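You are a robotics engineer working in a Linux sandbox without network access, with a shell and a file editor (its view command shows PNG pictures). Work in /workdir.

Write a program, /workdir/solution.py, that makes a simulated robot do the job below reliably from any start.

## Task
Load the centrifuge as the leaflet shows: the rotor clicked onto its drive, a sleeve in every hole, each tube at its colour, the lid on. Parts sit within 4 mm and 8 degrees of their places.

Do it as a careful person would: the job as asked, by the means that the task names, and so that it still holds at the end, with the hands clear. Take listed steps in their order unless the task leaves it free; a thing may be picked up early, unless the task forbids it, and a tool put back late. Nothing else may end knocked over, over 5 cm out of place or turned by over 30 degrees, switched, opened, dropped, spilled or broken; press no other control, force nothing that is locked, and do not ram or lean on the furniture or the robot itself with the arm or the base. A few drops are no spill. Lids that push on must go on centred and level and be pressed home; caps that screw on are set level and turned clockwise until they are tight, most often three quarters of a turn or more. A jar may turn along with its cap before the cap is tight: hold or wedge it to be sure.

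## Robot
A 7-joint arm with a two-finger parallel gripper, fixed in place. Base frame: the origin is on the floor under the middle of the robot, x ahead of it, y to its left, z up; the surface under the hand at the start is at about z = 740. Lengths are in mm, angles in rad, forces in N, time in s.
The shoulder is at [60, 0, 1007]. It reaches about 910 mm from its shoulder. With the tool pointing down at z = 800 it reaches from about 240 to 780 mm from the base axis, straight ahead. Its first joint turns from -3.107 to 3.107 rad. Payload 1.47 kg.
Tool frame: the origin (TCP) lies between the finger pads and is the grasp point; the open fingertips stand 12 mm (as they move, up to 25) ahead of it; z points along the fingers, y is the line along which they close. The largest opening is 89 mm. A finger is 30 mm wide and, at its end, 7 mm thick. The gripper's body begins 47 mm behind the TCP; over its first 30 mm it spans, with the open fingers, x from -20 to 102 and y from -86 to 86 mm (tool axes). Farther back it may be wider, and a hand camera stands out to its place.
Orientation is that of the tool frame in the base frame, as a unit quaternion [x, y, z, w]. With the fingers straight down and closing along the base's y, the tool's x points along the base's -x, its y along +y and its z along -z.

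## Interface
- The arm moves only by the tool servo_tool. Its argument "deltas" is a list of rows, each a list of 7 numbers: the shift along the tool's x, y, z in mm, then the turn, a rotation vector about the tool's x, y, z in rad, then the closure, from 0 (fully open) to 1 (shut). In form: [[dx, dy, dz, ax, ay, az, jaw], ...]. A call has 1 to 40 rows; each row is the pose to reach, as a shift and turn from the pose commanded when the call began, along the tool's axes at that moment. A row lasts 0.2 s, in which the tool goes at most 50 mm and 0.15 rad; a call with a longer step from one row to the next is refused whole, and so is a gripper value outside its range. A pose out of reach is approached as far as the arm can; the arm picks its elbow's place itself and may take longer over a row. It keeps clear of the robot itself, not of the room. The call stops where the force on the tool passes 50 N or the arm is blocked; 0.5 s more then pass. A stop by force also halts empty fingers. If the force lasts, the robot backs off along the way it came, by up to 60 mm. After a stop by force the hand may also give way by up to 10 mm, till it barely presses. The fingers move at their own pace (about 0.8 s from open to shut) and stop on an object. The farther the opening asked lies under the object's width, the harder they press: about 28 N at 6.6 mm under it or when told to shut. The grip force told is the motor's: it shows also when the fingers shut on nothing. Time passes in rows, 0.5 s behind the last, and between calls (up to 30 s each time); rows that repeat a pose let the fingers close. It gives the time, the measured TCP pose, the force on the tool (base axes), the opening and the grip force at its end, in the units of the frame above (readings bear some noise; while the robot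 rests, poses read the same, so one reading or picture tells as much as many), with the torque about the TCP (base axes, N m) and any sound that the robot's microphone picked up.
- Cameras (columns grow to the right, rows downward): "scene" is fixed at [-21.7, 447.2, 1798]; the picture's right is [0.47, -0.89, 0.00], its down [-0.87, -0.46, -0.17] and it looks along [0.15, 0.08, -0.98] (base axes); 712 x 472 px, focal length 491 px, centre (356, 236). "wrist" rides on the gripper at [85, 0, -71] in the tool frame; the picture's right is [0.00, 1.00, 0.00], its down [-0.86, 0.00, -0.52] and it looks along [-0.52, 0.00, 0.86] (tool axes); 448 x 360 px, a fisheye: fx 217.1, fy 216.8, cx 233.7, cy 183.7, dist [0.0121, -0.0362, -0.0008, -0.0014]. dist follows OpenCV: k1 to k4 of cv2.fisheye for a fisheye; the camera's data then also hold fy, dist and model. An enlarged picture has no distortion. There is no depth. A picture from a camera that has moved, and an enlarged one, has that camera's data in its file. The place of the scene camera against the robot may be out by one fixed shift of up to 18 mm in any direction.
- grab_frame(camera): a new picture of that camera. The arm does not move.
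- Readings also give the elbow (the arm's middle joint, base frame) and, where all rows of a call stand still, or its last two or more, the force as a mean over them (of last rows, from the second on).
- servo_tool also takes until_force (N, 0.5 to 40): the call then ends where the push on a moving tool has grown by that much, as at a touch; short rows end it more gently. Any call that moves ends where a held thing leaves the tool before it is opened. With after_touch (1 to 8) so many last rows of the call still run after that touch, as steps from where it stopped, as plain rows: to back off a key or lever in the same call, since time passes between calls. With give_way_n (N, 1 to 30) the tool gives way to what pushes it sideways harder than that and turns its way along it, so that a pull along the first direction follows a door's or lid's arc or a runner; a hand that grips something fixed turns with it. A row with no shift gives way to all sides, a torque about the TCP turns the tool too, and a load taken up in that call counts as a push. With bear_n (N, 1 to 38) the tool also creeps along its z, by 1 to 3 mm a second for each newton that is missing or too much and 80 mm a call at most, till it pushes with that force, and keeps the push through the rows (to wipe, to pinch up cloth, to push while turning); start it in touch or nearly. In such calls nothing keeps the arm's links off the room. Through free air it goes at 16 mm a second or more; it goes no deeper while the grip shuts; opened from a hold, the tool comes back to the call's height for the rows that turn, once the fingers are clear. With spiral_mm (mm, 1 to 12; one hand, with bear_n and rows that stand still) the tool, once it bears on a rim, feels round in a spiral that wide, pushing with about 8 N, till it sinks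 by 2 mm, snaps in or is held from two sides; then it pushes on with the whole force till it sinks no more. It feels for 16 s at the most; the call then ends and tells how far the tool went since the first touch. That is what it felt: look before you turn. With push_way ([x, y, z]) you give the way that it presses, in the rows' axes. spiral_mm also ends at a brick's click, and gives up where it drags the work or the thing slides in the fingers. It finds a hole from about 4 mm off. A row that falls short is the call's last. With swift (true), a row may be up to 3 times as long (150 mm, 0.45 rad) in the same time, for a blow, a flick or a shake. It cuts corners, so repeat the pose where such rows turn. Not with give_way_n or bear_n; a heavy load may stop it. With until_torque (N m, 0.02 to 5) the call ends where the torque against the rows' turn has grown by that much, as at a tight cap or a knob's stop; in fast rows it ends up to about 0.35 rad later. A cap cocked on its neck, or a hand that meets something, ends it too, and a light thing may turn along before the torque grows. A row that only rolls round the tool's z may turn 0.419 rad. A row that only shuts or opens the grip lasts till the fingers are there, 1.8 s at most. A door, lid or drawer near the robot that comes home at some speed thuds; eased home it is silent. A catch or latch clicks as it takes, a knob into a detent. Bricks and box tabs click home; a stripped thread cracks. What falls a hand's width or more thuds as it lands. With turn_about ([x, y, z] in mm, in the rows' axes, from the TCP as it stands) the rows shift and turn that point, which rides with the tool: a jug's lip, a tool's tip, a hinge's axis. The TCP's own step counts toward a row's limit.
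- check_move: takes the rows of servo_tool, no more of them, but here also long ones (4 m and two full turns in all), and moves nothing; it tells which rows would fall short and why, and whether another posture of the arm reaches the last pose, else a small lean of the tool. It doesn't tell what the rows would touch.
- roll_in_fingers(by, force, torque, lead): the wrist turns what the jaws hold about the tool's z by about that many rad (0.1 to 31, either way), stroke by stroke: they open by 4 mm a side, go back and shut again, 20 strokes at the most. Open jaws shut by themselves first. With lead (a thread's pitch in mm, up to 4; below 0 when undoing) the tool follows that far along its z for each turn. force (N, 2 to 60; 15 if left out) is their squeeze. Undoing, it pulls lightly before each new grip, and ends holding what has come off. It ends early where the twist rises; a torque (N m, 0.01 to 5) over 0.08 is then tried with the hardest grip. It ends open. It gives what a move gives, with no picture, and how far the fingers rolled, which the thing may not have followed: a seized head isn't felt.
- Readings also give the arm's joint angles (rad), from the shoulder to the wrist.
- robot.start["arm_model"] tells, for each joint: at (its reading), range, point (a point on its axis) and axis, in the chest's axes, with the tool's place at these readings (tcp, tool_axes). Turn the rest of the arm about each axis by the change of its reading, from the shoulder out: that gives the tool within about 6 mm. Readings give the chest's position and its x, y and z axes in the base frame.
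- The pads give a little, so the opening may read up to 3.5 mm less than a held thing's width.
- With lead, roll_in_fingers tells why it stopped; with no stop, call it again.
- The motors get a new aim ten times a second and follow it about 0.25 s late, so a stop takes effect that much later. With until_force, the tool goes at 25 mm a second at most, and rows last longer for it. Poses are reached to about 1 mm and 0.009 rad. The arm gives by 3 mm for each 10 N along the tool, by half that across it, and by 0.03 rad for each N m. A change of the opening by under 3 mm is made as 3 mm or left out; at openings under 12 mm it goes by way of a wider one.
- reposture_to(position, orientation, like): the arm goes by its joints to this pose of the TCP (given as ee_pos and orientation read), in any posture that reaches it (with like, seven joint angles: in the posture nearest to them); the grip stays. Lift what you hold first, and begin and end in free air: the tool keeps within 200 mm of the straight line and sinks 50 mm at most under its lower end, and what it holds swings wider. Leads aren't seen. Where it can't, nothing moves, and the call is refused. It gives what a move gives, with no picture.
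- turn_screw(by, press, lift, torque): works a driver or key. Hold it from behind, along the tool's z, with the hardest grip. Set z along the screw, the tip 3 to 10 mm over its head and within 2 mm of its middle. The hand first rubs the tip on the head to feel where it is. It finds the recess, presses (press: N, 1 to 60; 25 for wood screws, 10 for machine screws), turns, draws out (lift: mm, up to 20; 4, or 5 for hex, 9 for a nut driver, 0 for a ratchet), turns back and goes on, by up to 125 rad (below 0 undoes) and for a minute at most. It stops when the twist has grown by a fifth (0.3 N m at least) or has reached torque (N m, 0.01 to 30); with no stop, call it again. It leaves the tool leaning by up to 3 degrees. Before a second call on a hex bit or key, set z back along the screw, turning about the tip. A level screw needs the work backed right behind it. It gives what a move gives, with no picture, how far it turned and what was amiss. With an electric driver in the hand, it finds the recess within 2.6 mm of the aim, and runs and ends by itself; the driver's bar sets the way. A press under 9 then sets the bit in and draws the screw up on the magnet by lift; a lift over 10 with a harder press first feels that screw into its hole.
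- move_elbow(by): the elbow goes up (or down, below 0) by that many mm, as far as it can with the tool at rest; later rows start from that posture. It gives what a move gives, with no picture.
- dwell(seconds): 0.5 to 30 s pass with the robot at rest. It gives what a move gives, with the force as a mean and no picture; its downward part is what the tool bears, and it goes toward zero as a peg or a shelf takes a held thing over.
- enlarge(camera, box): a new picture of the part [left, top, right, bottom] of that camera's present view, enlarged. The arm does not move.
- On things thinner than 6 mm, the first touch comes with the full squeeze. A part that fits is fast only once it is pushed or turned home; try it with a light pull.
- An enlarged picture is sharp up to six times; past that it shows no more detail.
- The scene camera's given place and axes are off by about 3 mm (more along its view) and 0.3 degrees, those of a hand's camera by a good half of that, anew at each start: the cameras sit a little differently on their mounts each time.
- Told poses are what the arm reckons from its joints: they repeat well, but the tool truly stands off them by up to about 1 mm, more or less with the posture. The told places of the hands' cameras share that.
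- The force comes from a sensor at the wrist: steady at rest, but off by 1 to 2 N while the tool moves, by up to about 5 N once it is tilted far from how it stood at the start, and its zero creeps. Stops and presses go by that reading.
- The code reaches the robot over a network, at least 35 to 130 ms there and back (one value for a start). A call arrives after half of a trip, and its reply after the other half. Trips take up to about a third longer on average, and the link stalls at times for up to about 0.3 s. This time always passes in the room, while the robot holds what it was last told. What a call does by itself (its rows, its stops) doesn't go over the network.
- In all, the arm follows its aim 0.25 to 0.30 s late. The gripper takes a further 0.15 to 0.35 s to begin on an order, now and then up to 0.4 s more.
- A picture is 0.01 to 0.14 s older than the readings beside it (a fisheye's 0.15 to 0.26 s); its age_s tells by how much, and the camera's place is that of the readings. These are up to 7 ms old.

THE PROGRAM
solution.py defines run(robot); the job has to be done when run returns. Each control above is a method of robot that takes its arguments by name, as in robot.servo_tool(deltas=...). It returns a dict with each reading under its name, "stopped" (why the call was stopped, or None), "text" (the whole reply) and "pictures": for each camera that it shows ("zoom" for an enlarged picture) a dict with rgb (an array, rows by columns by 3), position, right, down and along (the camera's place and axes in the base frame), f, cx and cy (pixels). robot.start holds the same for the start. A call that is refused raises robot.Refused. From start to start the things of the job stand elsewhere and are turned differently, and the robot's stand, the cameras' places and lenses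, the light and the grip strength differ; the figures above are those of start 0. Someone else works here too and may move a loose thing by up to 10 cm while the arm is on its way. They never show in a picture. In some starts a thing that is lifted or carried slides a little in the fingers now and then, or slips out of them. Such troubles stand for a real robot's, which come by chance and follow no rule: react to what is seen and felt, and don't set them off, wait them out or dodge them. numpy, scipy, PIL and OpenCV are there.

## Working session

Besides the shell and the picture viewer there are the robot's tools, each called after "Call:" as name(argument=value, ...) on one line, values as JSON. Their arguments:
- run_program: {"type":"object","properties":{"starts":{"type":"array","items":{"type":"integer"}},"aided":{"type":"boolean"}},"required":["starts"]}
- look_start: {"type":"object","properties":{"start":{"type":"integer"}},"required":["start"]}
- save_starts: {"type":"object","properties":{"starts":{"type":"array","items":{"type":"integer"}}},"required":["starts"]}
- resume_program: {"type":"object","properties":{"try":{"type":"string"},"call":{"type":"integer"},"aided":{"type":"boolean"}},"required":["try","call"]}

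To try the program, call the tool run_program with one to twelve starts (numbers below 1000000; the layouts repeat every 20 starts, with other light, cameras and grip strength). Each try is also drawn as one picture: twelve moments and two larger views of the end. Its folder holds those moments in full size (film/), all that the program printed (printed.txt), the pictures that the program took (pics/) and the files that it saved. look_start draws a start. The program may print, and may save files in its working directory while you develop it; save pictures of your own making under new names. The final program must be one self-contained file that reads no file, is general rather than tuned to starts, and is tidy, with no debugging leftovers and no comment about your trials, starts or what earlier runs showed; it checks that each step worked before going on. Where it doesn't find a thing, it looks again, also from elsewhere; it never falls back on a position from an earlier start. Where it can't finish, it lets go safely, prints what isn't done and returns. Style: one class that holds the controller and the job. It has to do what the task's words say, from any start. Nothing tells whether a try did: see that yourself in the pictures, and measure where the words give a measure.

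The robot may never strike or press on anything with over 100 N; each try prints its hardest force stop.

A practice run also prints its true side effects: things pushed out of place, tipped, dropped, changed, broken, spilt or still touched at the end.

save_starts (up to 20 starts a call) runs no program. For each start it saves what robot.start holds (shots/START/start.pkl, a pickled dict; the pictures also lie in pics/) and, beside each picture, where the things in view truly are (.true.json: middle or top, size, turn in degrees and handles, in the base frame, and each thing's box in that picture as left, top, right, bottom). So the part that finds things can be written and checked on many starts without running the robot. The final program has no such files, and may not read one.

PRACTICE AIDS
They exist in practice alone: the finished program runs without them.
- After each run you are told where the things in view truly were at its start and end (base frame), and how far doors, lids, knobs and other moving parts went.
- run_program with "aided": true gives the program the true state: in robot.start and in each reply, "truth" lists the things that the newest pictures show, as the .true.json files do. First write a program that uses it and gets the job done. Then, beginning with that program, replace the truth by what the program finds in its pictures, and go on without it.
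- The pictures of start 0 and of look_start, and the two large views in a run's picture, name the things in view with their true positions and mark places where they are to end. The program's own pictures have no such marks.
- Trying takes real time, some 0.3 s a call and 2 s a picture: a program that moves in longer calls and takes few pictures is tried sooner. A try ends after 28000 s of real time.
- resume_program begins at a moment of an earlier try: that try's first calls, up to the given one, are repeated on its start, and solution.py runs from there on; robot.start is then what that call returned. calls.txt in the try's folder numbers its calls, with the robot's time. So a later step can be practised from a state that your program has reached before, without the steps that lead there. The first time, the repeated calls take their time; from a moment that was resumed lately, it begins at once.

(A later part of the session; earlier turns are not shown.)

Call:
run_program(starts=[41,46,48,57], aided=true)

```text
start 41: the program ran to its end; ended at 295 s after 195 calls; force stops 0; side effects: none; picture: runs/023_start41/film.png
truly, at the start (base frame, mm): tube sleeve middle [179.0, 389.0, 771.0], turned 16.0 degrees; red sample tube middle [507.0, 450.0, 785.0], turned -45.0 degrees; tube sleeve middle [259.0, 351.0, 771.0], turned -169.0 degrees; yellow sample tube middle [440.0, 449.0, 785.0], turned -45.0 degrees; tube sleeve middle [388.0, 255.0, 771.0], turned -141.0 degrees; blue sample tube middle [505.0, 384.0, 785.0], turned -45.0 degrees; tube sleeve middle [406.0, 415.0, 775.0], turned -45.0 degrees; red sample tube middle [473.0, 416.0, 785.0], turned -45.0 degrees; tube sleeve middle [439.0, 382.0, 775.0], turned -45.0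 degrees; yellow sample tube middle [539.0, 417.0, 785.0], turned -45.0 degrees; tube sleeve middle [471.0, 350.0, 775.0], turned -45.0 degrees; blue sample tube middle [474.0, 483.0, 785.0], turned -45.0 degrees; centrifuge lid middle [212.0, 765.0, 777.0], turned -40.0 degrees; centrifuge rotor middle [52.0, 608.0, 761.0], turned -50.0 degrees; tin lid middle [601.0, 191.0, 757.0], turned -45.0 degrees; centrifuge tube rack middle [456.0, 399.0, 755.0], turned -45.0 degrees
truly, at the end (base frame, mm): tube sleeve middle [178.0, 389.0, 771.0], turned 16.0 degrees; red sample tube middle [506.0, 450.0, 785.0], turned -56.0 degrees; tube sleeve middle [210.0, 398.0, 752.0], turned -146.0 degrees; yellow sample tube middle [440.0, 448.0, 785.0], turned -45.0 degrees; tube sleeve middle [389.0, 211.0, 752.0], turned -178.0 degrees; blue sample tube middle [505.0, 383.0, 785.0], turned -45.0 degrees; tube sleeve middle [402.0, 366.0, 782.0], turned 149.0 degrees; red sample tube middle [472.0, 416.0, 785.0], turned -34.0 degrees; tube sleeve middle [438.0, 382.0, 775.0], turned -45.0 degrees; yellow sample tube middle [539.0, 417.0, 785.0], turned -37.0 degrees; tube sleeve middle [456.0, 330.0, 780.0], turned -46.0 degrees; blue sample tube middle [473.0, 482.0, 785.0], turned -34.0 degrees; centrifuge lid middle [212.0, 765.0, 777.0], turned -40.0 degrees; centrifuge rotor middle [297.0, 544.0, 836.0], turned -45.0 degrees; centrifuge tube rack middle [455.0, 399.0, 755.0], turned -45.0 degrees; bench centrifuge middle [297.0, 544.0, 796.0], turned -45.0 degrees

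start 46: the program ran to its end; ended at 287 s after 192 calls; force stops 0; side effects: none; picture: runs/023_start46/film.png
truly, at the start (base frame, mm): tube sleeve middle [300.0, 104.0, 771.0], turned 128.0 degrees; red sample tube middle [563.0, -144.0, 785.0], turned -94.0 degrees; tube sleeve middle [355.0, -63.0, 771.0], turned 11.0 degrees; yellow sample tube middle [518.0, -95.0, 785.0], turned -94.0 degrees; tube sleeve middle [416.0, -180.0, 775.0], turned -94.0 degrees; blue sample tube middle [512.0, -186.0, 785.0], turned -94.0 degrees; tube sleeve middle [470.0, -91.0, 775.0], turned -94.0 degrees; red sample tube middle [515.0, -140.0, 785.0], turned -94.0 degrees; tube sleeve middle [467.0, -137.0, 775.0], turned -94.0 degrees; yellow sample tube middle [560.0, -190.0, 785.0], turned -94.0 degrees; tube sleeve middle [464.0, -183.0, 775.0], turned -94.0 degrees; blue sample tube middle [566.0, -98.0, 785.0], turned -94.0 degrees; centrifuge lid middle [629.0, 289.0, 777.0], turned -97.0 degrees; centrifuge rotor middle [392.0, 299.0, 761.0], turned -102.0 degrees; centrifuge tube rack middle [491.0, -139.0, 755.0], turned -94.0 degrees; bench centrifuge middle [495.0, 75.0, 796.0], turned -90.0 degrees
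truly, at the end (base frame, mm): tube sleeve middle [300.0, 104.0, 771.0], turned 128.0 degrees; red sample tube middle [563.0, -154.0, 800.0], turned -106.0 degrees; tube sleeve middle [355.0, -63.0, 771.0], turned 11.0 degrees; yellow sample tube middle [516.0, -94.0, 785.0], turned -94.0 degrees; tube sleeve middle [421.0, -175.0, 791.0], turned -79.0 degrees; blue sample tube middle [511.0, -186.0, 785.0], turned -94.0 degrees; tube sleeve middle [476.0, -85.0, 792.0], turned -76.0 degrees; red sample tube middle [514.0, -140.0, 785.0], turned -94.0 degrees; tube sleeve middle [474.0, -129.0, 792.0], turned -101.0 degrees; yellow sample tube middle [558.0, -189.0, 785.0], turned -94.0 degrees; tube sleeve middle [463.0, -183.0, 775.0], turned -94.0 degrees; blue sample tube middle [565.0, -97.0, 785.0], turned -94.0 degrees; centrifuge lid middle [629.0, 289.0, 777.0], turned -97.0 degrees; centrifuge rotor middle [495.0, 75.0, 836.0], turned -90.0 degrees; centrifuge tube rack middle [490.0, -139.0, 755.0], turned -94.0 degrees; bench centrifuge middle [495.0, 75.0, 796.0], turned -90.0 degrees

start 48: the program ran to its end; ended at 300 s after 195 calls; force stops 0; side effects: none; picture: runs/023_start48/film.png
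truly, at the start (base frame, mm): tube sleeve middle [403.0, 400.0, 771.0], turned 55.0 degrees; red sample tube middle [413.0, 609.0, 785.0], turned 3.0 degrees; tube sleeve middle [419.0, 465.0, 775.0], turned 3.0 degrees; yellow sample tube middle [369.0, 559.0, 785.0], turned 3.0 degrees; tube sleeve middle [460.0, 402.0, 771.0], turned 168.0 degrees; blue sample tube middle [461.0, 564.0, 785.0], turned 3.0 degrees; tube sleeve middle [371.0, 511.0, 775.0], turned 3.0 degrees; red sample tube middle [415.0, 561.0, 785.0], turned 3.0 degrees; tube sleeve middle [417.0, 513.0, 775.0], turned 3.0 degrees; yellow sample tube middle [459.0, 611.0, 785.0], turned 3.0 degrees; tube sleeve middle [515.0, 523.0, 771.0], turned -36.0 degrees; blue sample tube middle [367.0, 607.0, 785.0], turned 3.0 degrees; centrifuge lid middle [8.0, 664.0, 777.0], turned 1.0 degrees; centrifuge rotor middle [5.0, 420.0, 761.0], turned -5.0 degrees; centrifuge tube rack middle [416.0, 537.0, 755.0], turned 3.0 degrees; bench centrifuge middle [225.0, 545.0, 796.0], turned 0.0 degrees
truly, at the end (base frame, mm): tube sleeve middle [403.0, 400.0, 771.0], turned 55.0 degrees; red sample tube middle [340.0, 719.0, 749.0], turned -65.0 degrees; tube sleeve middle [424.0, 457.0, 792.0], turned 19.0 degrees; yellow sample tube middle [368.0, 558.0, 785.0], turned 3.0 degrees; tube sleeve middle [460.0, 402.0, 771.0], turned 168.0 degrees; blue sample tube middle [460.0, 562.0, 785.0], turned 3.0 degrees; tube sleeve middle [363.0, 516.0, 792.0], turned -11.0 degrees; red sample tube middle [419.0, 571.0, 800.0], turned 10.0 degrees; tube sleeve middle [415.0, 521.0, 792.0], turned 17.0 degrees; yellow sample tube middle [459.0, 610.0, 785.0], turned -9.0 degrees; tube sleeve middle [515.0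, 523.0, 771.0], turned -36.0 degrees; blue sample tube middle [366.0, 606.0, 785.0], turned -1.0 degrees; centrifuge lid middle [8.0, 664.0, 777.0], turned 1.0 degrees; centrifuge rotor middle [225.0, 545.0, 836.0], turned 0.0 degrees; centrifuge tube rack middle [415.0, 536.0, 755.0], turned 3.0 degrees; bench centrifuge middle [225.0, 545.0, 796.0], turned 0.0 degrees

start 57: the program ran to its end; ended at 266 s after 189 calls; force stops 0; side effects: none; picture: runs/023_start57/film.png
truly, at the start (base frame, mm): tube sleeve middle [246.0, -209.0, 771.0], turned 174.0 degrees; red sample tube middle [351.0, -436.0, 785.0], turned -134.0 degrees; tube sleeve middle [190.0, -289.0, 771.0], turned 54.0 degrees; yellow sample tube middle [349.0, -370.0, 785.0], turned -134.0 degrees; tube sleeve middle [138.0, -363.0, 771.0], turned 81.0 degrees; blue sample tube middle [284.0, -436.0, 785.0], turned -134.0 degrees; tube sleeve middle [314.0, -336.0, 775.0], turned -134.0 degrees; red sample tube middle [317.0, -403.0, 785.0], turned -134.0 degrees; tube sleeve middle [282.0, -369.0, 775.0], turned -134.0 degrees; yellow sample tube middle [319.0, -469.0, 785.0], turned -134.0 degrees; tube sleeve middle [218.0, -450.0, 771.0], turned -65.0 degrees; blue sample tube middle [383.0, -403.0, 785.0], turned -134.0 degrees; centrifuge lid middle [674.0, -180.0, 777.0], turned -135.0 degrees; centrifuge rotor middle [512.0, -46.0, 761.0], turned 43.0 degrees; bench centrifuge middle [438.0, -262.0, 796.0], turned -135.0 degrees; black banana plug middle [580.0, 76.0, 747.0], turned -135.0 degrees
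truly, at the end (base frame, mm): tube sleeve middle [247.0, -209.0, 771.0], turned 168.0 degrees; red sample tube middle [350.0, -436.0, 785.0], turned -127.0 degrees; tube sleeve middle [190.0, -289.0, 771.0], turned 54.0 degrees; yellow sample tube middle [349.0, -370.0, 785.0], turned -123.0 degrees; tube sleeve middle [191.0, -367.0, 780.0], turned 84.0 degrees; blue sample tube middle [284.0, -436.0, 785.0], turned -101.0 degrees; tube sleeve middle [314.0, -336.0, 775.0], turned -134.0 degrees; red sample tube middle [309.0, -410.0, 800.0], turned -122.0 degrees; tube sleeve middle [277.0, -366.0, 794.0], turned -131.0 degrees; yellow sample tube middle [319.0, -469.0, 785.0], turned -134.0 degrees; tube sleeve middle [182.0, -415.0, 752.0], turned -127.0 degrees; blue sample tube middle [383.0, -403.0, 785.0], turned -134.0 degrees; centrifuge lid middle [674.0, -180.0, 777.0], turned -135.0 degrees; centrifuge rotor middle [438.0, -262.0, 836.0], turned 45.0 degrees; leaflet middle [652.0, -513.0, 873.0], turned -138.0 degrees; centrifuge tube rack middle [299.0, -386.0, 755.0], turned -134.0 degrees
```

```bash
cd /workdir && ls && wc -l src/* && cat build.sh && cat src/10_head.py
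```

```text
__pycache__
base.py
build.sh
check.py
dev.py
ed.py
keep
mont.py
pics
plan_test.py
rec.py
runs
shots
solution.py
src
start0
sumlog.sh
tmp
vdev.py
  260 src/10_head.py
  348 src/20_vision.py
  533 src/30_robot.py
  101 src/dev_wrap.py
 1242 total
#!/bin/bash
# build.sh dev [extra.py] | final
cd /workdir
if [ "$1" = final ]; then cat src/10_head.py src/20_vision.py src/30_robot.py > solution.py
else cat src/10_head.py src/20_vision.py src/30_robot.py src/dev_wrap.py $2 > solution.py; fi
python3 -m py_compile solution.py && wc -l solution.py
"""Load a bench centrifuge: the rotor, six sleeves, six tubes by colour, the lid.

Things are found by fitting their known outlines to the edges in enlarged wrist pictures.
A thing's pose is the middle of its top and axes whose z runs from the top to the foot.
Lengths are in mm, angles in rad, forces in N, all in the base frame unless noted.
"""
import cv2
import numpy as np
from scipy.spatial.transform import Rotation

X, Y, Z = np.eye(3)
UP = Z
UPRIGHT = np.diag([1.0, -1.0, -1.0])
TABLE = 740.0
COLOURS = ("red", "yellow", "blue")                      # in the leaflet's order
RODS = ("sleeve",) + COLOURS
NAMES = dict(rotor="rotor", sleeve="sleeve", lid="lid", **{colour: colour + " tube" for colour in COLOURS})
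HUES = {"red": (-1.0, 14.0), "yellow": (50.0, 13.0), "blue": (223.0, 18.0)}     # middle, half width

BOWL_TOP, BOWL_INNER, BOWL_OUTER = TABLE + 112.0, 89.3, 95.6
KEY_TOP, KEY_HALF = TABLE + 93.0, (5.5, 2.5)             # the flat end of the drive
HOLE_CIRCLE, HOLE_BELOW, HOLE_TILT, RING_RADII = 50.0, 9.0, np.radians(25.0), (12.2, 16.0)
LID_PROFILE = np.array([[95.0, 66.0], [95.0, 64.0], [84.0, 36.0]])     # radius, depth
RACK_DEPTH, RACK_FLOOR = 26.0, 4.0
SWELL = 0.5                                              # pixels by which edges may be off their place

# head: the radius that the fingers take; pinch: how far under the top they take it;
# rest: the height of the top where it stands at first; seat: where it is loaded (for
# sleeves and tubes over the rotor's face); mouth: where their foot enters.
SLEEVE = dict(length=62.0, head=13.0, head_length=12.0, body=10.5, pinch=6.0, rest=TABLE + 64.0,
              seat=12.0, mouth=0.0, bore=9.5, foot=2.5, channel="dark")
TUBE = dict(length=82.0, head=8.8, head_length=15.5, body=7.8, pinch=9.0, rest=TABLE + 86.0,
            seat=34.5, mouth=12.0, band=27.5, foot=6.0, channel="colour")
SHAPES = dict(
    sleeve=SLEEVE, red=TUBE, yellow=TUBE, blue=TUBE,
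    rotor=dict(length=42.0, head=15.0, body=82.0, pinch=9.0, rest=TABLE + 42.0, seat=TABLE + 117.0,
               entry=20.0, channel="chroma"),
    lid=dict(length=74.0, head=13.0, body=95.0, pinch=8.0, rest=TABLE + 74.0, seat=TABLE + 179.0,
             entry=7.0, channel="dark"),
    bowl=dict(length=112.0, body=100.0, rest=BOWL_TOP, channel="bright"),
    key=dict(rest=KEY_TOP, channel="colour"))

FULL_OPENING, FINGER_TIP, FINGER_HALF_WIDTH = 89.0, 24.5, 15.0
PAD_INSET = 7.0                                          # a thing is pinched this far inside the pads' edges
CAMERA_PLACE, CAMERA_PITCH = np.array([85.0, 0.0, -71.0]), 0.544      # in the tool frame
COLUMN_RADIUS = 80.0                                     # the robot's own foot
HOVER = 40.0                                             # last look, over a grasp
LEAD_IN = 22.0                                           # last look, before a foot enters its place
SPINS = np.linspace(-np.pi, np.pi, 24, endpoint=False)


# ---------------------------------------------------------------- geometry

def unit(v):
    v = np.asarray(v, float)
    return v / np.maximum(np.linalg.norm(v, axis=-1, keepdims=True), 1e-9)


def dot(a, b):
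    return np.sum(a * b, axis=-1, keepdims=True)


def across(v, axis):
    """The part of v that is square to a unit axis."""
    return v - dot(v, axis) * axis


def heading(angle):
    angle = np.asarray(angle, float)
    return np.stack([np.cos(angle), np.sin(angle), np.zeros_like(angle)], -1)


def bearing(v):
    return np.arctan2(v[..., 1], v[..., 0])


def apart(a, b):
    """Distance seen from above."""
    return np.linalg.norm((a - b)[..., :2], axis=-1)


def at_height(point, z):
    return np.array([point[0], point[1], z])


def turn(vector):
    vector = np.array(vector, float)
    return Rotation.from_rotvec(vector.reshape(-1, 3)).as_matrix().reshape(vector.shape + (3,))


def turn_vector(matrix):
    return Rotation.from_matrix(matrix).as_rotvec()


def angle_between(a, b):
    return float(np.arccos(np.clip(a @ b, -1, 1)))


def frame(z, x):
    """Axes with this z, and x as near to the given one as it can be."""
    z = unit(z)
    x = unit(across(x, z))
    return np.stack(np.broadcast_arrays(x, np.cross(z, x), z), -1)


def lattice(*axes):
    return np.stack(np.meshgrid(*axes, indexing="ij"), -1).reshape(-1, len(axes)).astype(float)


def span(half, step):
    return np.linspace(-half, half, 2 * round(half / step) + 1)


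def thing(kind, top, axes=UPRIGHT, sunk=0.0):
    """sunk: how much of its length is hidden in a hole."""
    return dict(kind=kind, top=np.array(top, float), axes=np.array(axes, float), sunk=sunk)


def hole_frame(top, axes, index):
    """A hole of a rotor at this pose: its middle in the face, and axes whose z points into it."""
    out = heading(index * np.pi / 3)
    into = out * np.sin(HOLE_TILT) + Z * np.cos(HOLE_TILT)
    return top + axes @ (out * HOLE_CIRCLE + Z * HOLE_BELOW), axes @ frame(into, out)


def sunk_by(part, depth):
    """The same pose, farther along its own axis."""
    return dict(part, top=part["top"] + depth * part["axes"][:, 2])


def seat_in(rotor, kind, index):
    """Where a sleeve or tube sits in a hole of the rotor."""
    shape = SHAPES[kind]
    hole = thing(kind, *hole_frame(rotor["top"], rotor["axes"], index), shape["length"] - shape["seat"] + shape["mouth"])
    return sunk_by(hole, -shape["seat"])


def cylinders(part):
    """A thing as cylinders: (top, axis, length, radius)."""
    shape, top, axis = SHAPES[part["kind"]], part["top"], part["axes"][:, 2]
    if part["kind"] in RODS:
        return [(top, axis, shape["head_length"], shape["head"]),
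                (top, axis, shape["length"] - part["sunk"], shape["body"])]
    if part["kind"] == "rotor":
        faces = [hole_frame(top, part["axes"], index) for index in range(6)]
        return [(top, axis, shape["length"], shape["head"])] + [(at, hole[:, 2], 12.0, 33.0) for at, hole in faces]
    if part["kind"] == "lid":
        return [(top, axis, 22.0, shape["head"]), (top + 21.0 * axis, axis, 53.0, 40.0),
                (top + 26.0 * axis, axis, 48.0, shape["body"])]
    return [(top, axis, shape["length"], shape["body"], BOWL_INNER)]


def gap_to(points, top, axis, length, radius, hollow=-np.inf):
    """How far points lie outside a cylinder."""
    offsets = points - top
    depth = offsets @ axis
    out = np.sqrt(np.maximum(np.einsum("...i,...i", offsets, offsets) - depth ** 2, 0))
    side = np.maximum(out - radius, hollow - out)
    end = np.abs(depth - length / 2) - length / 2
    return np.hypot(np.maximum(side, 0), np.maximum(end, 0)) + np.minimum(np.maximum(side, end), 0)


def hull_of(cylinder, margin):
    top, axis, length, radius = cylinder[:4]
    ring = heading(np.linspace(0, 2 * np.pi, 16)) @ frame(axis, [0.6, 0.7, 0.1]).T * (radius + margin)
    return np.vstack([top + ring - margin * axis, top + ring + length * axis])


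def finger_tip(opening):
    """The fingers swing on 55 mm links, so their tips draw back as they open."""
    return FINGER_TIP - 55.0 + np.sqrt(55.0 ** 2 - (opening / 2 - 9.0) ** 2)


def hand_points(opening):
    """Points on the hand in the tool frame, and how much more room than a fingertip each needs."""
    pad, tip, width = opening / 2, finger_tip(opening), span(FINGER_HALF_WIDTH, 5.0)
    groups = [(lattice(width, [pad, pad + 7.0], tip - np.arange(0, 19, 6)), 0.0),
              (lattice(width[::2], [pad + 7.0], tip - np.arange(24, 43, 6)), 0.0),
              (lattice([-6.0, 0.0, 6.0], [pad + 15.0], tip - np.arange(7, 38, 6)), 0.0),
              (lattice([-10.0, 0.0, 10.0], [pad + 20.0], [tip - 43.0]), 1.0),
              (lattice(width[::2], [pad + 29.0], [tip - 58.0]), 4.0),
              (lattice([-20, 0, 20], [0, 25, 50, pad + 42.0], [-47.0, -77.0]), 6.0),
              (lattice([45, 70, 86, 102], [0, 18], [-47.0, -77.0]), 6.0),
              (lattice([0], [0], [-130.0, -190.0, -250.0]), 75.0)]
    points = np.vstack([group * [1, side, 1] for group, _ in groups for side in (-1, 1)])
    return points, np.concatenate([np.full(2 * len(group), room) for group, room in groups])


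def hand_hulls(opening):
    """Convex pieces of the hand that hide things from its camera, in the tool frame."""
    pad, tip = opening / 2, finger_tip(opening)
    width = [-FINGER_HALF_WIDTH - 1, FINGER_HALF_WIDTH + 1]
    pieces = [lattice(width, [pad - 0.8, pad + 8.5], [tip + 1.0, tip - 45.0]),
              lattice(width, [pad, pad + 13.0], [tip - 16.0, tip - 45.0]),
              np.vstack([lattice(width, [pad, pad + 19.0], [tip - 39.0]), lattice(width, [8.0, pad + 55.0], [-55.0])]),
              lattice([-25.0, 25.0], [0.0, 50.0], [-44.0, -60.0])]
    return [piece * [1, side, 1] for piece in pieces for side in (-1, 1)]


def grip_on(kind, pitch, offset):
    """A thing's pose in the tool frame, pinched at this x with the tool pitched against it."""
    axes = turn(-pitch * Y)
    return thing(kind, np.array([offset, 0.0, FINGER_TIP - PAD_INSET]) - SHAPES[kind]["pinch"] * axes[:, 2], axes)


def centred(grip):
    """The fingers keep a thing's axis midway between them."""
    return thing(grip["kind"], grip["top"] * [1, 0, 1], frame(grip["axes"][:, 2] * [1, 0, 1], grip["axes"][:, 0]))


def finger_reach(grip):
    """How far down a held thing the fingers' farthest corner lies."""
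    corners = lattice([-FINGER_HALF_WIDTH, FINGER_HALF_WIDTH], [0.0], [FINGER_TIP])
    return ((corners - grip["top"]) @ grip["axes"][:, 2]).max()


def tool_poses(grip, goal, spins):
    """The tool's poses that have a gripped thing at a goal, spun about its axis by these angles."""
    axes = goal["axes"] @ turn(np.outer(spins, Z)) @ grip["axes"].T
    return goal["top"] - axes @ grip["top"], axes


# ---------------------------------------------------------------- the arm's joints

def arm_of(start):
    model, origin, chest = start["arm_model"], np.array(start["chest position"]), np.array(start["chest axes"])
    return dict(at=np.array(model["at"]), range=np.array(model["range"]), pivots=origin + model["point"] @ chest,
                shafts=unit(model["axis"] @ chest), tcp=origin + model["tcp"] @ chest,
                tool=Rotation.from_matrix((model["tool_axes"] @ chest).T).as_matrix())


def forward(arm, joints):
    """For rows of joint angles: the tool's place and axes, and each joint's pivot and shaft."""
    axes, shift, pivots, shafts = np.tile(np.eye(3), (len(joints), 1, 1)), np.zeros(3), [], []
    for pivot, shaft, angles in zip(arm["pivots"], arm["shafts"], (joints - arm["at"]).T):
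        pivots.append(axes @ pivot + shift)
        shafts.append(axes @ shaft)
        axes = axes @ turn(np.outer(angles, shaft))
        shift = pivots[-1] - axes @ pivot
    return axes @ arm["tcp"] + shift, axes @ arm["tool"], np.stack(pivots, 1), np.stack(shafts, 1)


def solve(arm, positions, axes):
    """Joint angles for tool poses, the elbow upright, and their margin to limits (below 0: out of reach)."""
    joints = np.tile([0.0, 0.1, 0.0, 1.6, 0.0, 1.4, 0.0], (len(positions), 1))
    joints[:, 0] = bearing(positions - arm["pivots"][0])
    joints[:, 6] = joints[:, 0] - bearing(axes[..., 0] + axes[..., 1] @ turn(Z * np.pi / 2))
    for _ in range(20):
        tcp, tool, pivots, shafts = forward(arm, joints)
        error = np.hstack([(positions - tcp) / 300, turn_vector(axes @ tool.swapaxes(1, 2))])
        slopes = np.concatenate([np.cross(shafts, tcp[:, None] - pivots) / 300, shafts], -1)
        slopes[:, 2] = 0
        step = (slopes @ np.linalg.solve(slopes.swapaxes(1, 2) @ slopes + 1e-3 * np.eye(6), error[..., None]))[..., 0]
        joints += step / np.maximum(np.abs(step).max(1, keepdims=True) / 0.5, 1)
    joints = (joints + np.pi) % (2 * np.pi) - np.pi
    margins = np.column_stack([joints - arm["range"][:, 0] - 0.1, arm["range"][:, 1] - joints - 0.1,
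                               joints[:, 3] - 0.65, np.abs(joints[:, 5]) - 0.05, 2.0 - np.abs(joints[:, 4])])
    return joints, np.where(np.linalg.norm(error, axis=1) < 3e-3, margins.min(1), -1.0)
```

```bash
cd /workdir && cat src/20_vision.py
```

```text
# ---------------------------------------------------------------- pictures

def project(view, points):
    d = points - view["position"]
    scale = view["f"] / np.maximum(d @ view["along"], 1.0)
    return np.stack([view["cx"] + scale * (d @ view["right"]),
                     view["cy"] + scale * (d @ view["down"])], -1)


def sample(image, pixels):
    grid = (pixels.reshape(-1, pixels.shape[-2], 2) - 0.5).astype(np.float32)
    values = cv2.remap(image, grid, None, cv2.INTER_LINEAR, borderMode=cv2.BORDER_REPLICATE)
    return values.reshape(pixels.shape[:-1] + image.shape[2:])


def white_of(picture):
    """The camera's colour cast, from a picture that is mostly grey."""
    rgb = cv2.GaussianBlur(np.asarray(picture["rgb"], np.float32), (0, 0), 2.0)
    high, low = rgb.max(2), rgb.min(2)
    grey = (high - low < 0.3 * high) & (high > 50) & (high < 245)
    return np.median(rgb[grey] / rgb[grey].mean(1, keepdims=True), axis=0) if grey.any() else np.ones(3)


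def develop(picture, white):
    """Add to a picture the maps that the finders use."""
    view = dict(picture, white=white)
    rgb = cv2.GaussianBlur((picture["rgb"] / white / 255).astype(np.float32), (0, 0), 0.7)
    hue, saturation, value = cv2.split(cv2.cvtColor(rgb, cv2.COLOR_RGB2HSV))
    vivid = np.clip((saturation - 0.17) / 0.17, 0, 1) * np.clip((value - 0.08) / 0.08, 0, 1)
    for name, (middle, width) in HUES.items():
        view[name] = vivid * np.clip((width + 3 - np.abs((hue - middle + 180) % 360 - 180)) / 6, 0, 1)
    view.update(colour=rgb, bright=rgb.mean(2), dark=-rgb.mean(2), chroma=value * saturation,
                free=np.pad(np.ones_like(hue)[3:-3, 3:-3], 3))
    return view


def masked(view, hulls):
    """The view without what lies behind these convex things."""
    free = view["free"].copy()
    for corners in hulls:
        cv2.fillConvexPoly(free, cv2.convexHull(project(view, corners).astype(np.int32)), 0)
    return dict(view, free=free)


# An outline is (points, tangents, outward, seen), each for a batch of poses.

def arc(centre, u, v, radius, angles, outward=1.0, seen=True):
    cos, sin = np.cos(angles)[:, None], np.sin(angles)[:, None]
    u, v = u[..., None, :], v[..., None, :]
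    points = centre[:, None] + radius * (cos * u + sin * v)
    if np.isscalar(outward):
        outward = outward * (cos * u + sin * v)
    return stroke(points, cos * v - sin * u, outward, seen)


def circle(centre, axes, radius, count, outward=1.0, seen=True):
    angles = np.linspace(0, 2 * np.pi, count, endpoint=False)
    return arc(centre, axes[..., 0], axes[..., 1], radius, angles, outward, seen)


def stroke(points, tangents, outward, seen=True):
    return (points, np.broadcast_to(tangents, points.shape), np.broadcast_to(outward, points.shape),
            np.broadcast_to(seen, points.shape[:-1]))


def join(pieces):
    return tuple(np.concatenate(part, 1) for part in zip(*pieces))


def rod_outline(part, top, axis, eye):
    shape, sunk = SHAPES[part["kind"]], part["sunk"]
    length, head, body, foot = shape["length"], shape["head"], shape["body"], shape["foot"]
    depth, side = dot(eye - top, axis), across(eye - top, axis)
    distance, u = np.linalg.norm(side, axis=-1, keepdims=True), unit(side)
    v = np.cross(axis, u)
    half = np.linspace(-1.25, 1.25, 14)
    pieces = [arc(top + 0.4 * axis, u * np.sign(depth), v, head, half, -axis[:, None])]
    if "bore" in shape:
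        pieces.append(circle(top, np.stack([u, v], -1), shape["bore"], 20, seen=depth < -0.15 * distance))
    lower = []
    if "band" in shape:
        lower += [arc(top + level * axis, u, v, radius, half, seen=level < length - sunk)
                  for level, radius in ((shape["head_length"], head), (shape["band"], body))]
    end = top + (length - foot) * axis
    points, tangents, _, _ = arc(end, u * np.sign(length - depth), v, body - foot, half)
    sight = unit(points - eye)
    out = unit(np.cross(sight, tangents))
    out = out * np.sign(dot(out, axis[:, None]))
    lower.append(stroke(points + foot * out, tangents, out, not sunk))
    for radius, steps in ((body, np.linspace(shape["head_length"] + 4, length - max(sunk, 8.0), 12)),
                          (head, np.linspace(1.5, shape["head_length"] - 1.5, 4))):
        lean = np.minimum(radius / distance, 1.0)
        for sign in (-1, 1):
            out = (lean * u + sign * np.sqrt(1 - lean ** 2) * v)[:, None]
            lower.append(stroke(top[:, None] + steps[:, None] * axis[:, None] + radius * out, axis[:, None], out,
                                (steps <= length - sunk) & (steps[-1] > steps[0])))
    points, tangents, outward, seen = join(lower)
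    level = dot(points - top[:, None], axis[:, None])
    for rim in (0.0, shape["head_length"]):                  # what the head hides
        share = (level - rim) / np.maximum(level - depth[:, None], 1e-6)
        miss = np.linalg.norm(across(points + share * (eye - points) - top[:, None], axis[:, None]), axis=-1)
        seen = seen & ((miss > head + 0.2) | (share[..., 0] <= 1e-6) | (share[..., 0] >= 1))
    return join(pieces + [(points, tangents, outward, seen)])


def rotor_outline(top, axes):
    holes = [hole_frame(top, axes, index) for index in range(6)]
    return join([circle(middle, hole, radius, 20, outward) for middle, hole in holes
                 for radius, outward in zip(RING_RADII, (-1.0, 1.0))])


def lid_outline(top, axes, eye):
    """The knob's top, and the dome where the sight grazes it."""
    _, tangents, outward, _ = circle(top, axes, 1.0, 90)
    axis, (radii, depths) = axes[:, None, :, 2], LID_PROFILE.T
    slopes = (radii - dot((eye - top)[:, None], outward)) / (depths - dot((eye - top)[:, None], axis))
    widest = slopes.argmax(-1)[..., None]
    dome = top[:, None] + radii[widest] * outward + depths[widest] * axis
    knob = circle(top, axes, SHAPES["lid"]["head"], 36)
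    in_front = dot(knob[2], unit(eye - top)[:, None])[..., 0] > 0.1
    return join([stroke(dome, tangents, outward), stroke(*knob[:3], ~in_front)])


def key_outline(top, axes):
    pieces = []
    for along, other in ((0, 1), (1, 0)):
        steps = np.linspace(-0.8, 0.8, round(3 * KEY_HALF[along]))[:, None] * KEY_HALF[along]
        for sign in (-1, 1):
            tangent, out = axes[:, None, :, along], sign * axes[:, None, :, other]
            pieces.append(stroke(top[:, None] + steps * tangent + KEY_HALF[other] * out, tangent, out))
    return join(pieces)


def outline_of(part, eye, changes, basis):
    """A thing's outline after each of these changes: a shift and a turn about its top, along basis."""
    top = part["top"] + changes[:, :3] @ basis.T
    axes = turn(changes[:, 3:] @ basis.T) @ part["axes"]
    if part["kind"] in RODS:
        return rod_outline(part, top, axes[..., 2], eye)
    if part["kind"] == "bowl":
        return join([circle(top, axes, BOWL_OUTER, 90), circle(top, axes, BOWL_INNER, 90, outward=-1.0)])
    if part["kind"] == "lid":
        return lid_outline(top, axes, eye)
    return rotor_outline(top, axes) if part["kind"] == "rotor" else key_outline(top, axes)


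def changed(part, change, basis):
    return dict(part, top=part["top"] + basis @ change[:3], axes=turn(basis @ change[3:]) @ part["axes"])


def flatten(view, outline):
    """An outline in the picture: pixels, outward normals and which of them can be seen."""
    points, tangents, outward, seen = outline
    pixels = project(view, points)
    normals = unit(project(view, points + 0.1 * tangents) - pixels)[..., ::-1] * [1, -1]
    normals = normals * np.sign(dot(project(view, points + 0.1 * outward) - pixels, normals))
    return pixels, normals, seen & (sample(view["free"], pixels) > 0.99)


def contrast(inside, outside, image):
    """A one-channel map is higher inside a thing; a colour picture only differs there."""
    return inside - outside if image.ndim == 2 else np.linalg.norm(inside - outside, axis=-1) / 1.5


def search(view, part, changes, blur, basis=np.eye(3)):
    """The thing after that one of these changes which lays its outline on the most edges."""
    image = cv2.GaussianBlur(view[SHAPES[part["kind"]]["channel"]], (0, 0), blur)
    pixels, normals, seen = flatten(view, outline_of(part, view["position"], changes, basis))
    step = contrast(sample(image, pixels - blur * normals), sample(image, pixels + blur * normals), image)
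    merit = (np.tanh(step / 0.08) * seen).sum(1) / (seen.sum(1) + 0.2 * seen.shape[1])
    return changed(part, changes[merit.argmax()], basis)


def fit(view, part, spread, reach=5.0, basis=np.eye(3), start=None):
    """Lay a thing's outline on the edges within reach (pixels), held to its pose by spread.

    Glare makes all edges swell or shrink alike, so that is fitted too. The result's "support"
    is the share of the outline in view that lies on an edge.
    """
    image, spread = view[SHAPES[part["kind"]]["channel"]], np.maximum(np.r_[spread, SWELL], 1e-4)
    change, nudge = np.zeros(6), np.array([1e-2] * 3 + [1e-4] * 3)
    if start is not None:
        change = np.r_[(start["top"] - part["top"]) @ basis, turn_vector(start["axes"] @ part["axes"].T) @ basis]
    for reach in np.maximum(reach * 0.65 ** np.arange(6), 2.0):
        nearby = np.vstack([change, change + np.diag(nudge)])
        pixels, normals, seen = flatten(view, outline_of(part, view["position"], nearby, basis))
        slope = np.column_stack([dot(pixels[1:] - pixels[0], normals[0])[..., 0].T / nudge, np.ones(seen.shape[1])])
        offsets = np.arange(-reach - 1, reach + 1.01, 0.25)
        profile = sample(image, pixels[0, :, None] + offsets[:, None] * normals[0, :, None])
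        step, offsets = contrast(profile[:, :-6], profile[:, 6:], image), offsets[3:-3]
        peaks = np.zeros(step.shape, bool)
        peaks[:, 1:-1] = (step[:, 1:-1] >= step[:, :-2]) & (step[:, 1:-1] > step[:, 2:])
        merit = peaks * np.tanh(step / 0.05) * np.exp(-0.5 * (offsets / reach) ** 2)
        best = np.clip(merit.argmax(1), 1, len(offsets) - 2)
        before, peak, after = (step[np.arange(len(best)), best + k] for k in (-1, 0, 1))
        shift = offsets[best] + 0.125 * np.clip((after - before) / (2 * peak - before - after + 1e-9), -1, 1)
        found = seen[0] & (merit.max(1) > 0) & (peak > 0.012) & (np.abs(slope[:, :3]).max(1) < 50)
        move = np.zeros(7)
        for _ in range(5):
            weight = found * np.tanh(np.abs(peak) / 0.04) / (1 + ((shift - slope @ move) / (0.35 * reach)) ** 2)
            move = np.linalg.solve(slope.T @ (weight[:, None] * slope) + np.diag(spread ** -2),
                                   slope.T @ (weight * shift) - np.r_[change, 0] / spread ** 2)
        change = change + move[:6]
    scale = view["f"] / np.linalg.norm(part["top"] - view["position"])
    on_edge = found & (np.abs(shift - slope @ move) < max(0.9, 0.4 * scale))
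    return dict(changed(part, change, basis), support=on_edge.sum() / max(seen[0].sum(), 0.22 * len(found)))


def paint(view, channel, points):
    """A map's values at those of the points that are in view; None if they are too few."""
    pixels = project(view, points)[None]
    free = sample(view["free"], pixels)[0] > 0.99
    return sample(view[channel], pixels)[0][free] if free.mean() > 0.3 else None


def face_points(part, radii):
    rings = np.vstack([radius * heading(np.linspace(0, 2 * np.pi, 12, endpoint=False)) for radius in radii])
    return part["top"] + rings @ part["axes"].T


def has_its_top(view, part):
    """A sleeve's top is an even grey ring round a much darker bore; a tube's has its colour."""
    if part["kind"] != "sleeve":
        cap = paint(view, part["kind"], face_points(part, (2.0, 4.5, 6.5)))
        return cap is not None and cap.mean() > 0.6
    ring = paint(view, "colour", face_points(part, (10.0, 11.0)))
    bore = paint(view, "bright", face_points(part, (2.0, 5.0)))
    if ring is None or bore is None:
        return False
    low, middle, high = np.percentile(ring.mean(1), [15, 50, 85])
    return np.percentile(bore, 85) < 0.55 * low and high < 2.6 * low and np.median(np.ptp(ring, axis=1)) < 0.18 * middle


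def footprint(view, pitch):
    """A level grid over the part of the table that the picture shows."""
    rows, columns = view["free"].shape
    corners = lattice([-view["cx"], columns - view["cx"]], [-view["cy"], rows - view["cy"]]) / view["f"]
    rays = view["along"] + corners @ np.array([view["right"], view["down"]])
    rays = rays[:, :2] / np.maximum(-rays[:, 2:], 0.3)
    ends = view["position"][:2] + np.vstack([rays * (view["position"][2] - z) for z in (TABLE, BOWL_TOP)])
    middle = np.median(ends, axis=0)
    low, high = np.maximum(ends.min(0), middle - 350 * pitch), np.minimum(ends.max(0), middle + 350 * pitch)
    xs, ys = (np.arange(a, b, pitch) for a, b in zip(low, high))
    return lattice(xs, ys, [0.0]).reshape(len(xs), len(ys), 3)


def from_above(view, channel, grid, z):
    """A map as seen straight from above at one height, and where it is in view."""
    pixels = project(view, grid + z * UP)
    return sample(view[channel], pixels), sample(view["free"], pixels)


def roundness(view, channel, grid, z, radius):
    """For each place, the share of a circle round it on which the map rises inward."""
    plane, free = from_above(view, channel, grid, z)
    pitch = grid[1, 0, 0] - grid[0, 0, 0]
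    slopes = np.gradient(cv2.GaussianBlur(plane, (0, 0), 0.8))
    size = np.hypot(*slopes) + 0.012
    reach = np.arange(-int(radius / pitch) - 3, int(radius / pitch) + 4)
    offsets = np.meshgrid(reach, reach, indexing="ij")
    distance = np.hypot(*offsets) + 1e-6
    ring = np.exp(-0.5 * ((distance - radius / pitch) / 0.8) ** 2)
    return sum(cv2.filter2D(slope * free / size, -1, -ring * offset / distance / ring.sum(),
                            borderType=cv2.BORDER_CONSTANT) for slope, offset in zip(slopes, offsets))


def peaks_of(score, grid, least, count):
    tops = np.argwhere((score >= cv2.dilate(score, np.ones((11, 11), np.uint8))) & (score > least))
    return [grid[i, j] for i, j in sorted(tops, key=lambda ij: -score[ij[0], ij[1]])[:count]]


def find_round(view, kind):
    """The bowl, or the rotor or lid where it stands on the table; None if it is not in the picture."""
    shape, grid = SHAPES[kind], footprint(view, 2.0)
    if kind == "bowl":
        score = (roundness(view, "dark", grid, BOWL_TOP, BOWL_INNER)
                 + roundness(view, "bright", grid, BOWL_TOP, BOWL_OUTER)) / 2
    else:
        score = roundness(view, "dark", grid, shape["rest"], shape["head"])
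    found = []
    for place in peaks_of(score, grid, 0.18, 25):
        part = thing(kind, place + shape["rest"] * UP)
        spins = span(np.pi / 6, 0.04) if kind == "rotor" else [0]
        part = search(view, part, lattice(span(4, 2), span(4, 2), [0], [0], [0], spins), 1.5)
        found.append(fit(view, part, [4, 4, 2, 0, 0, 0.05 * (kind == "rotor")], 4.0))
    best = max(found, key=lambda part: part["support"], default=None)
    return best if best is not None and best["support"] > 0.6 else None


def find_standing(view, kinds):
    """Sleeves and tubes that stand upright, on the table or in the rack."""
    grid, found = footprint(view, 1.0), []
    for kind in kinds:
        shape = SHAPES[kind]
        if kind == "sleeve":
            score = (roundness(view, "dark", grid, shape["rest"], shape["bore"] - 1.0)
                     + roundness(view, "dark", grid, shape["rest"], shape["head"])) / 2
        else:
            plane, free = from_above(view, kind, grid, shape["rest"])
            score = roundness(view, kind, grid, shape["rest"], shape["head"]) * cv2.blur(plane * free, (11, 11))
        for place in peaks_of(score.astype(np.float32), grid, 0.2, 14):
            part = thing(kind, place + shape["rest"] * UP, sunk=RACK_DEPTH)
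            part = search(view, part, lattice(span(3, 1), span(3, 1), [0], [0], [0], [0]), 1.2)
            part = fit(view, part, [3, 3, 1.5 if kind == "sleeve" else 0.5, 0, 0, 0], 4.0)
            if part["support"] > 0.56 and has_its_top(view, part):
                found.append(part)
    return distinct(found)


def distinct(parts):
    """Of sightings of one thing, the best; what seems to stand on the rotor or the lid is a part of it."""
    kept = []
    for part in sorted(parts, key=lambda part: -part["support"]):
        if all(apart(middle_of(part), middle_of(other)) > 14.0 for other in kept):
            kept.append(part)
    wide = [part for part in kept if part["kind"] not in RODS]
    return wide + [part for part in kept if all(apart(part["top"], other["top"]) > 75.0 for other in wide)]


def stands_of(part):
    """A sleeve stands on the table or in the rack; the other things have one height."""
    if part["kind"] != "sleeve":
        return [dict(part, top=at_height(part["top"], SHAPES[part["kind"]]["rest"]))]
    return [thing("sleeve", at_height(part["top"], TABLE + floor + SLEEVE["length"]), sunk=sunk)
            for floor, sunk in ((0.0, 0.0), (RACK_FLOOR, RACK_DEPTH))]


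def middle_of(part):
    return part["top"] + part["axes"][:, 2] * SHAPES[part["kind"]]["length"] / 2


def with_bar_along_x(view, rotor):
    """The white bar on the knob shows how the rotor's slot lies."""
    options = [dict(rotor, axes=rotor["axes"] @ turn(Z * index * np.pi / 3)) for index in range(3)]
    steps = np.array([-8.0, -6.5, -5.0, 5.0, 6.5, 8.0])[:, None]
    return max(options, key=lambda option: sample(
        view["bright"], project(view, option["top"] + steps * option["axes"][:, 0])[None]).mean())


def ring_colours(view, rotor):
    """Each hole's colour; opposite holes share one."""
    votes = np.zeros((3, len(COLOURS)))
    for index in range(6):
        ring = face_points(thing("rotor", *hole_frame(rotor["top"], rotor["axes"], index)), [np.mean(RING_RADII)])
        votes[index % 3] += [sample(view[name], project(view, ring)[None]).mean() for name in COLOURS]
    return [COLOURS[votes[index % 3].argmax()] for index in range(6)]
```

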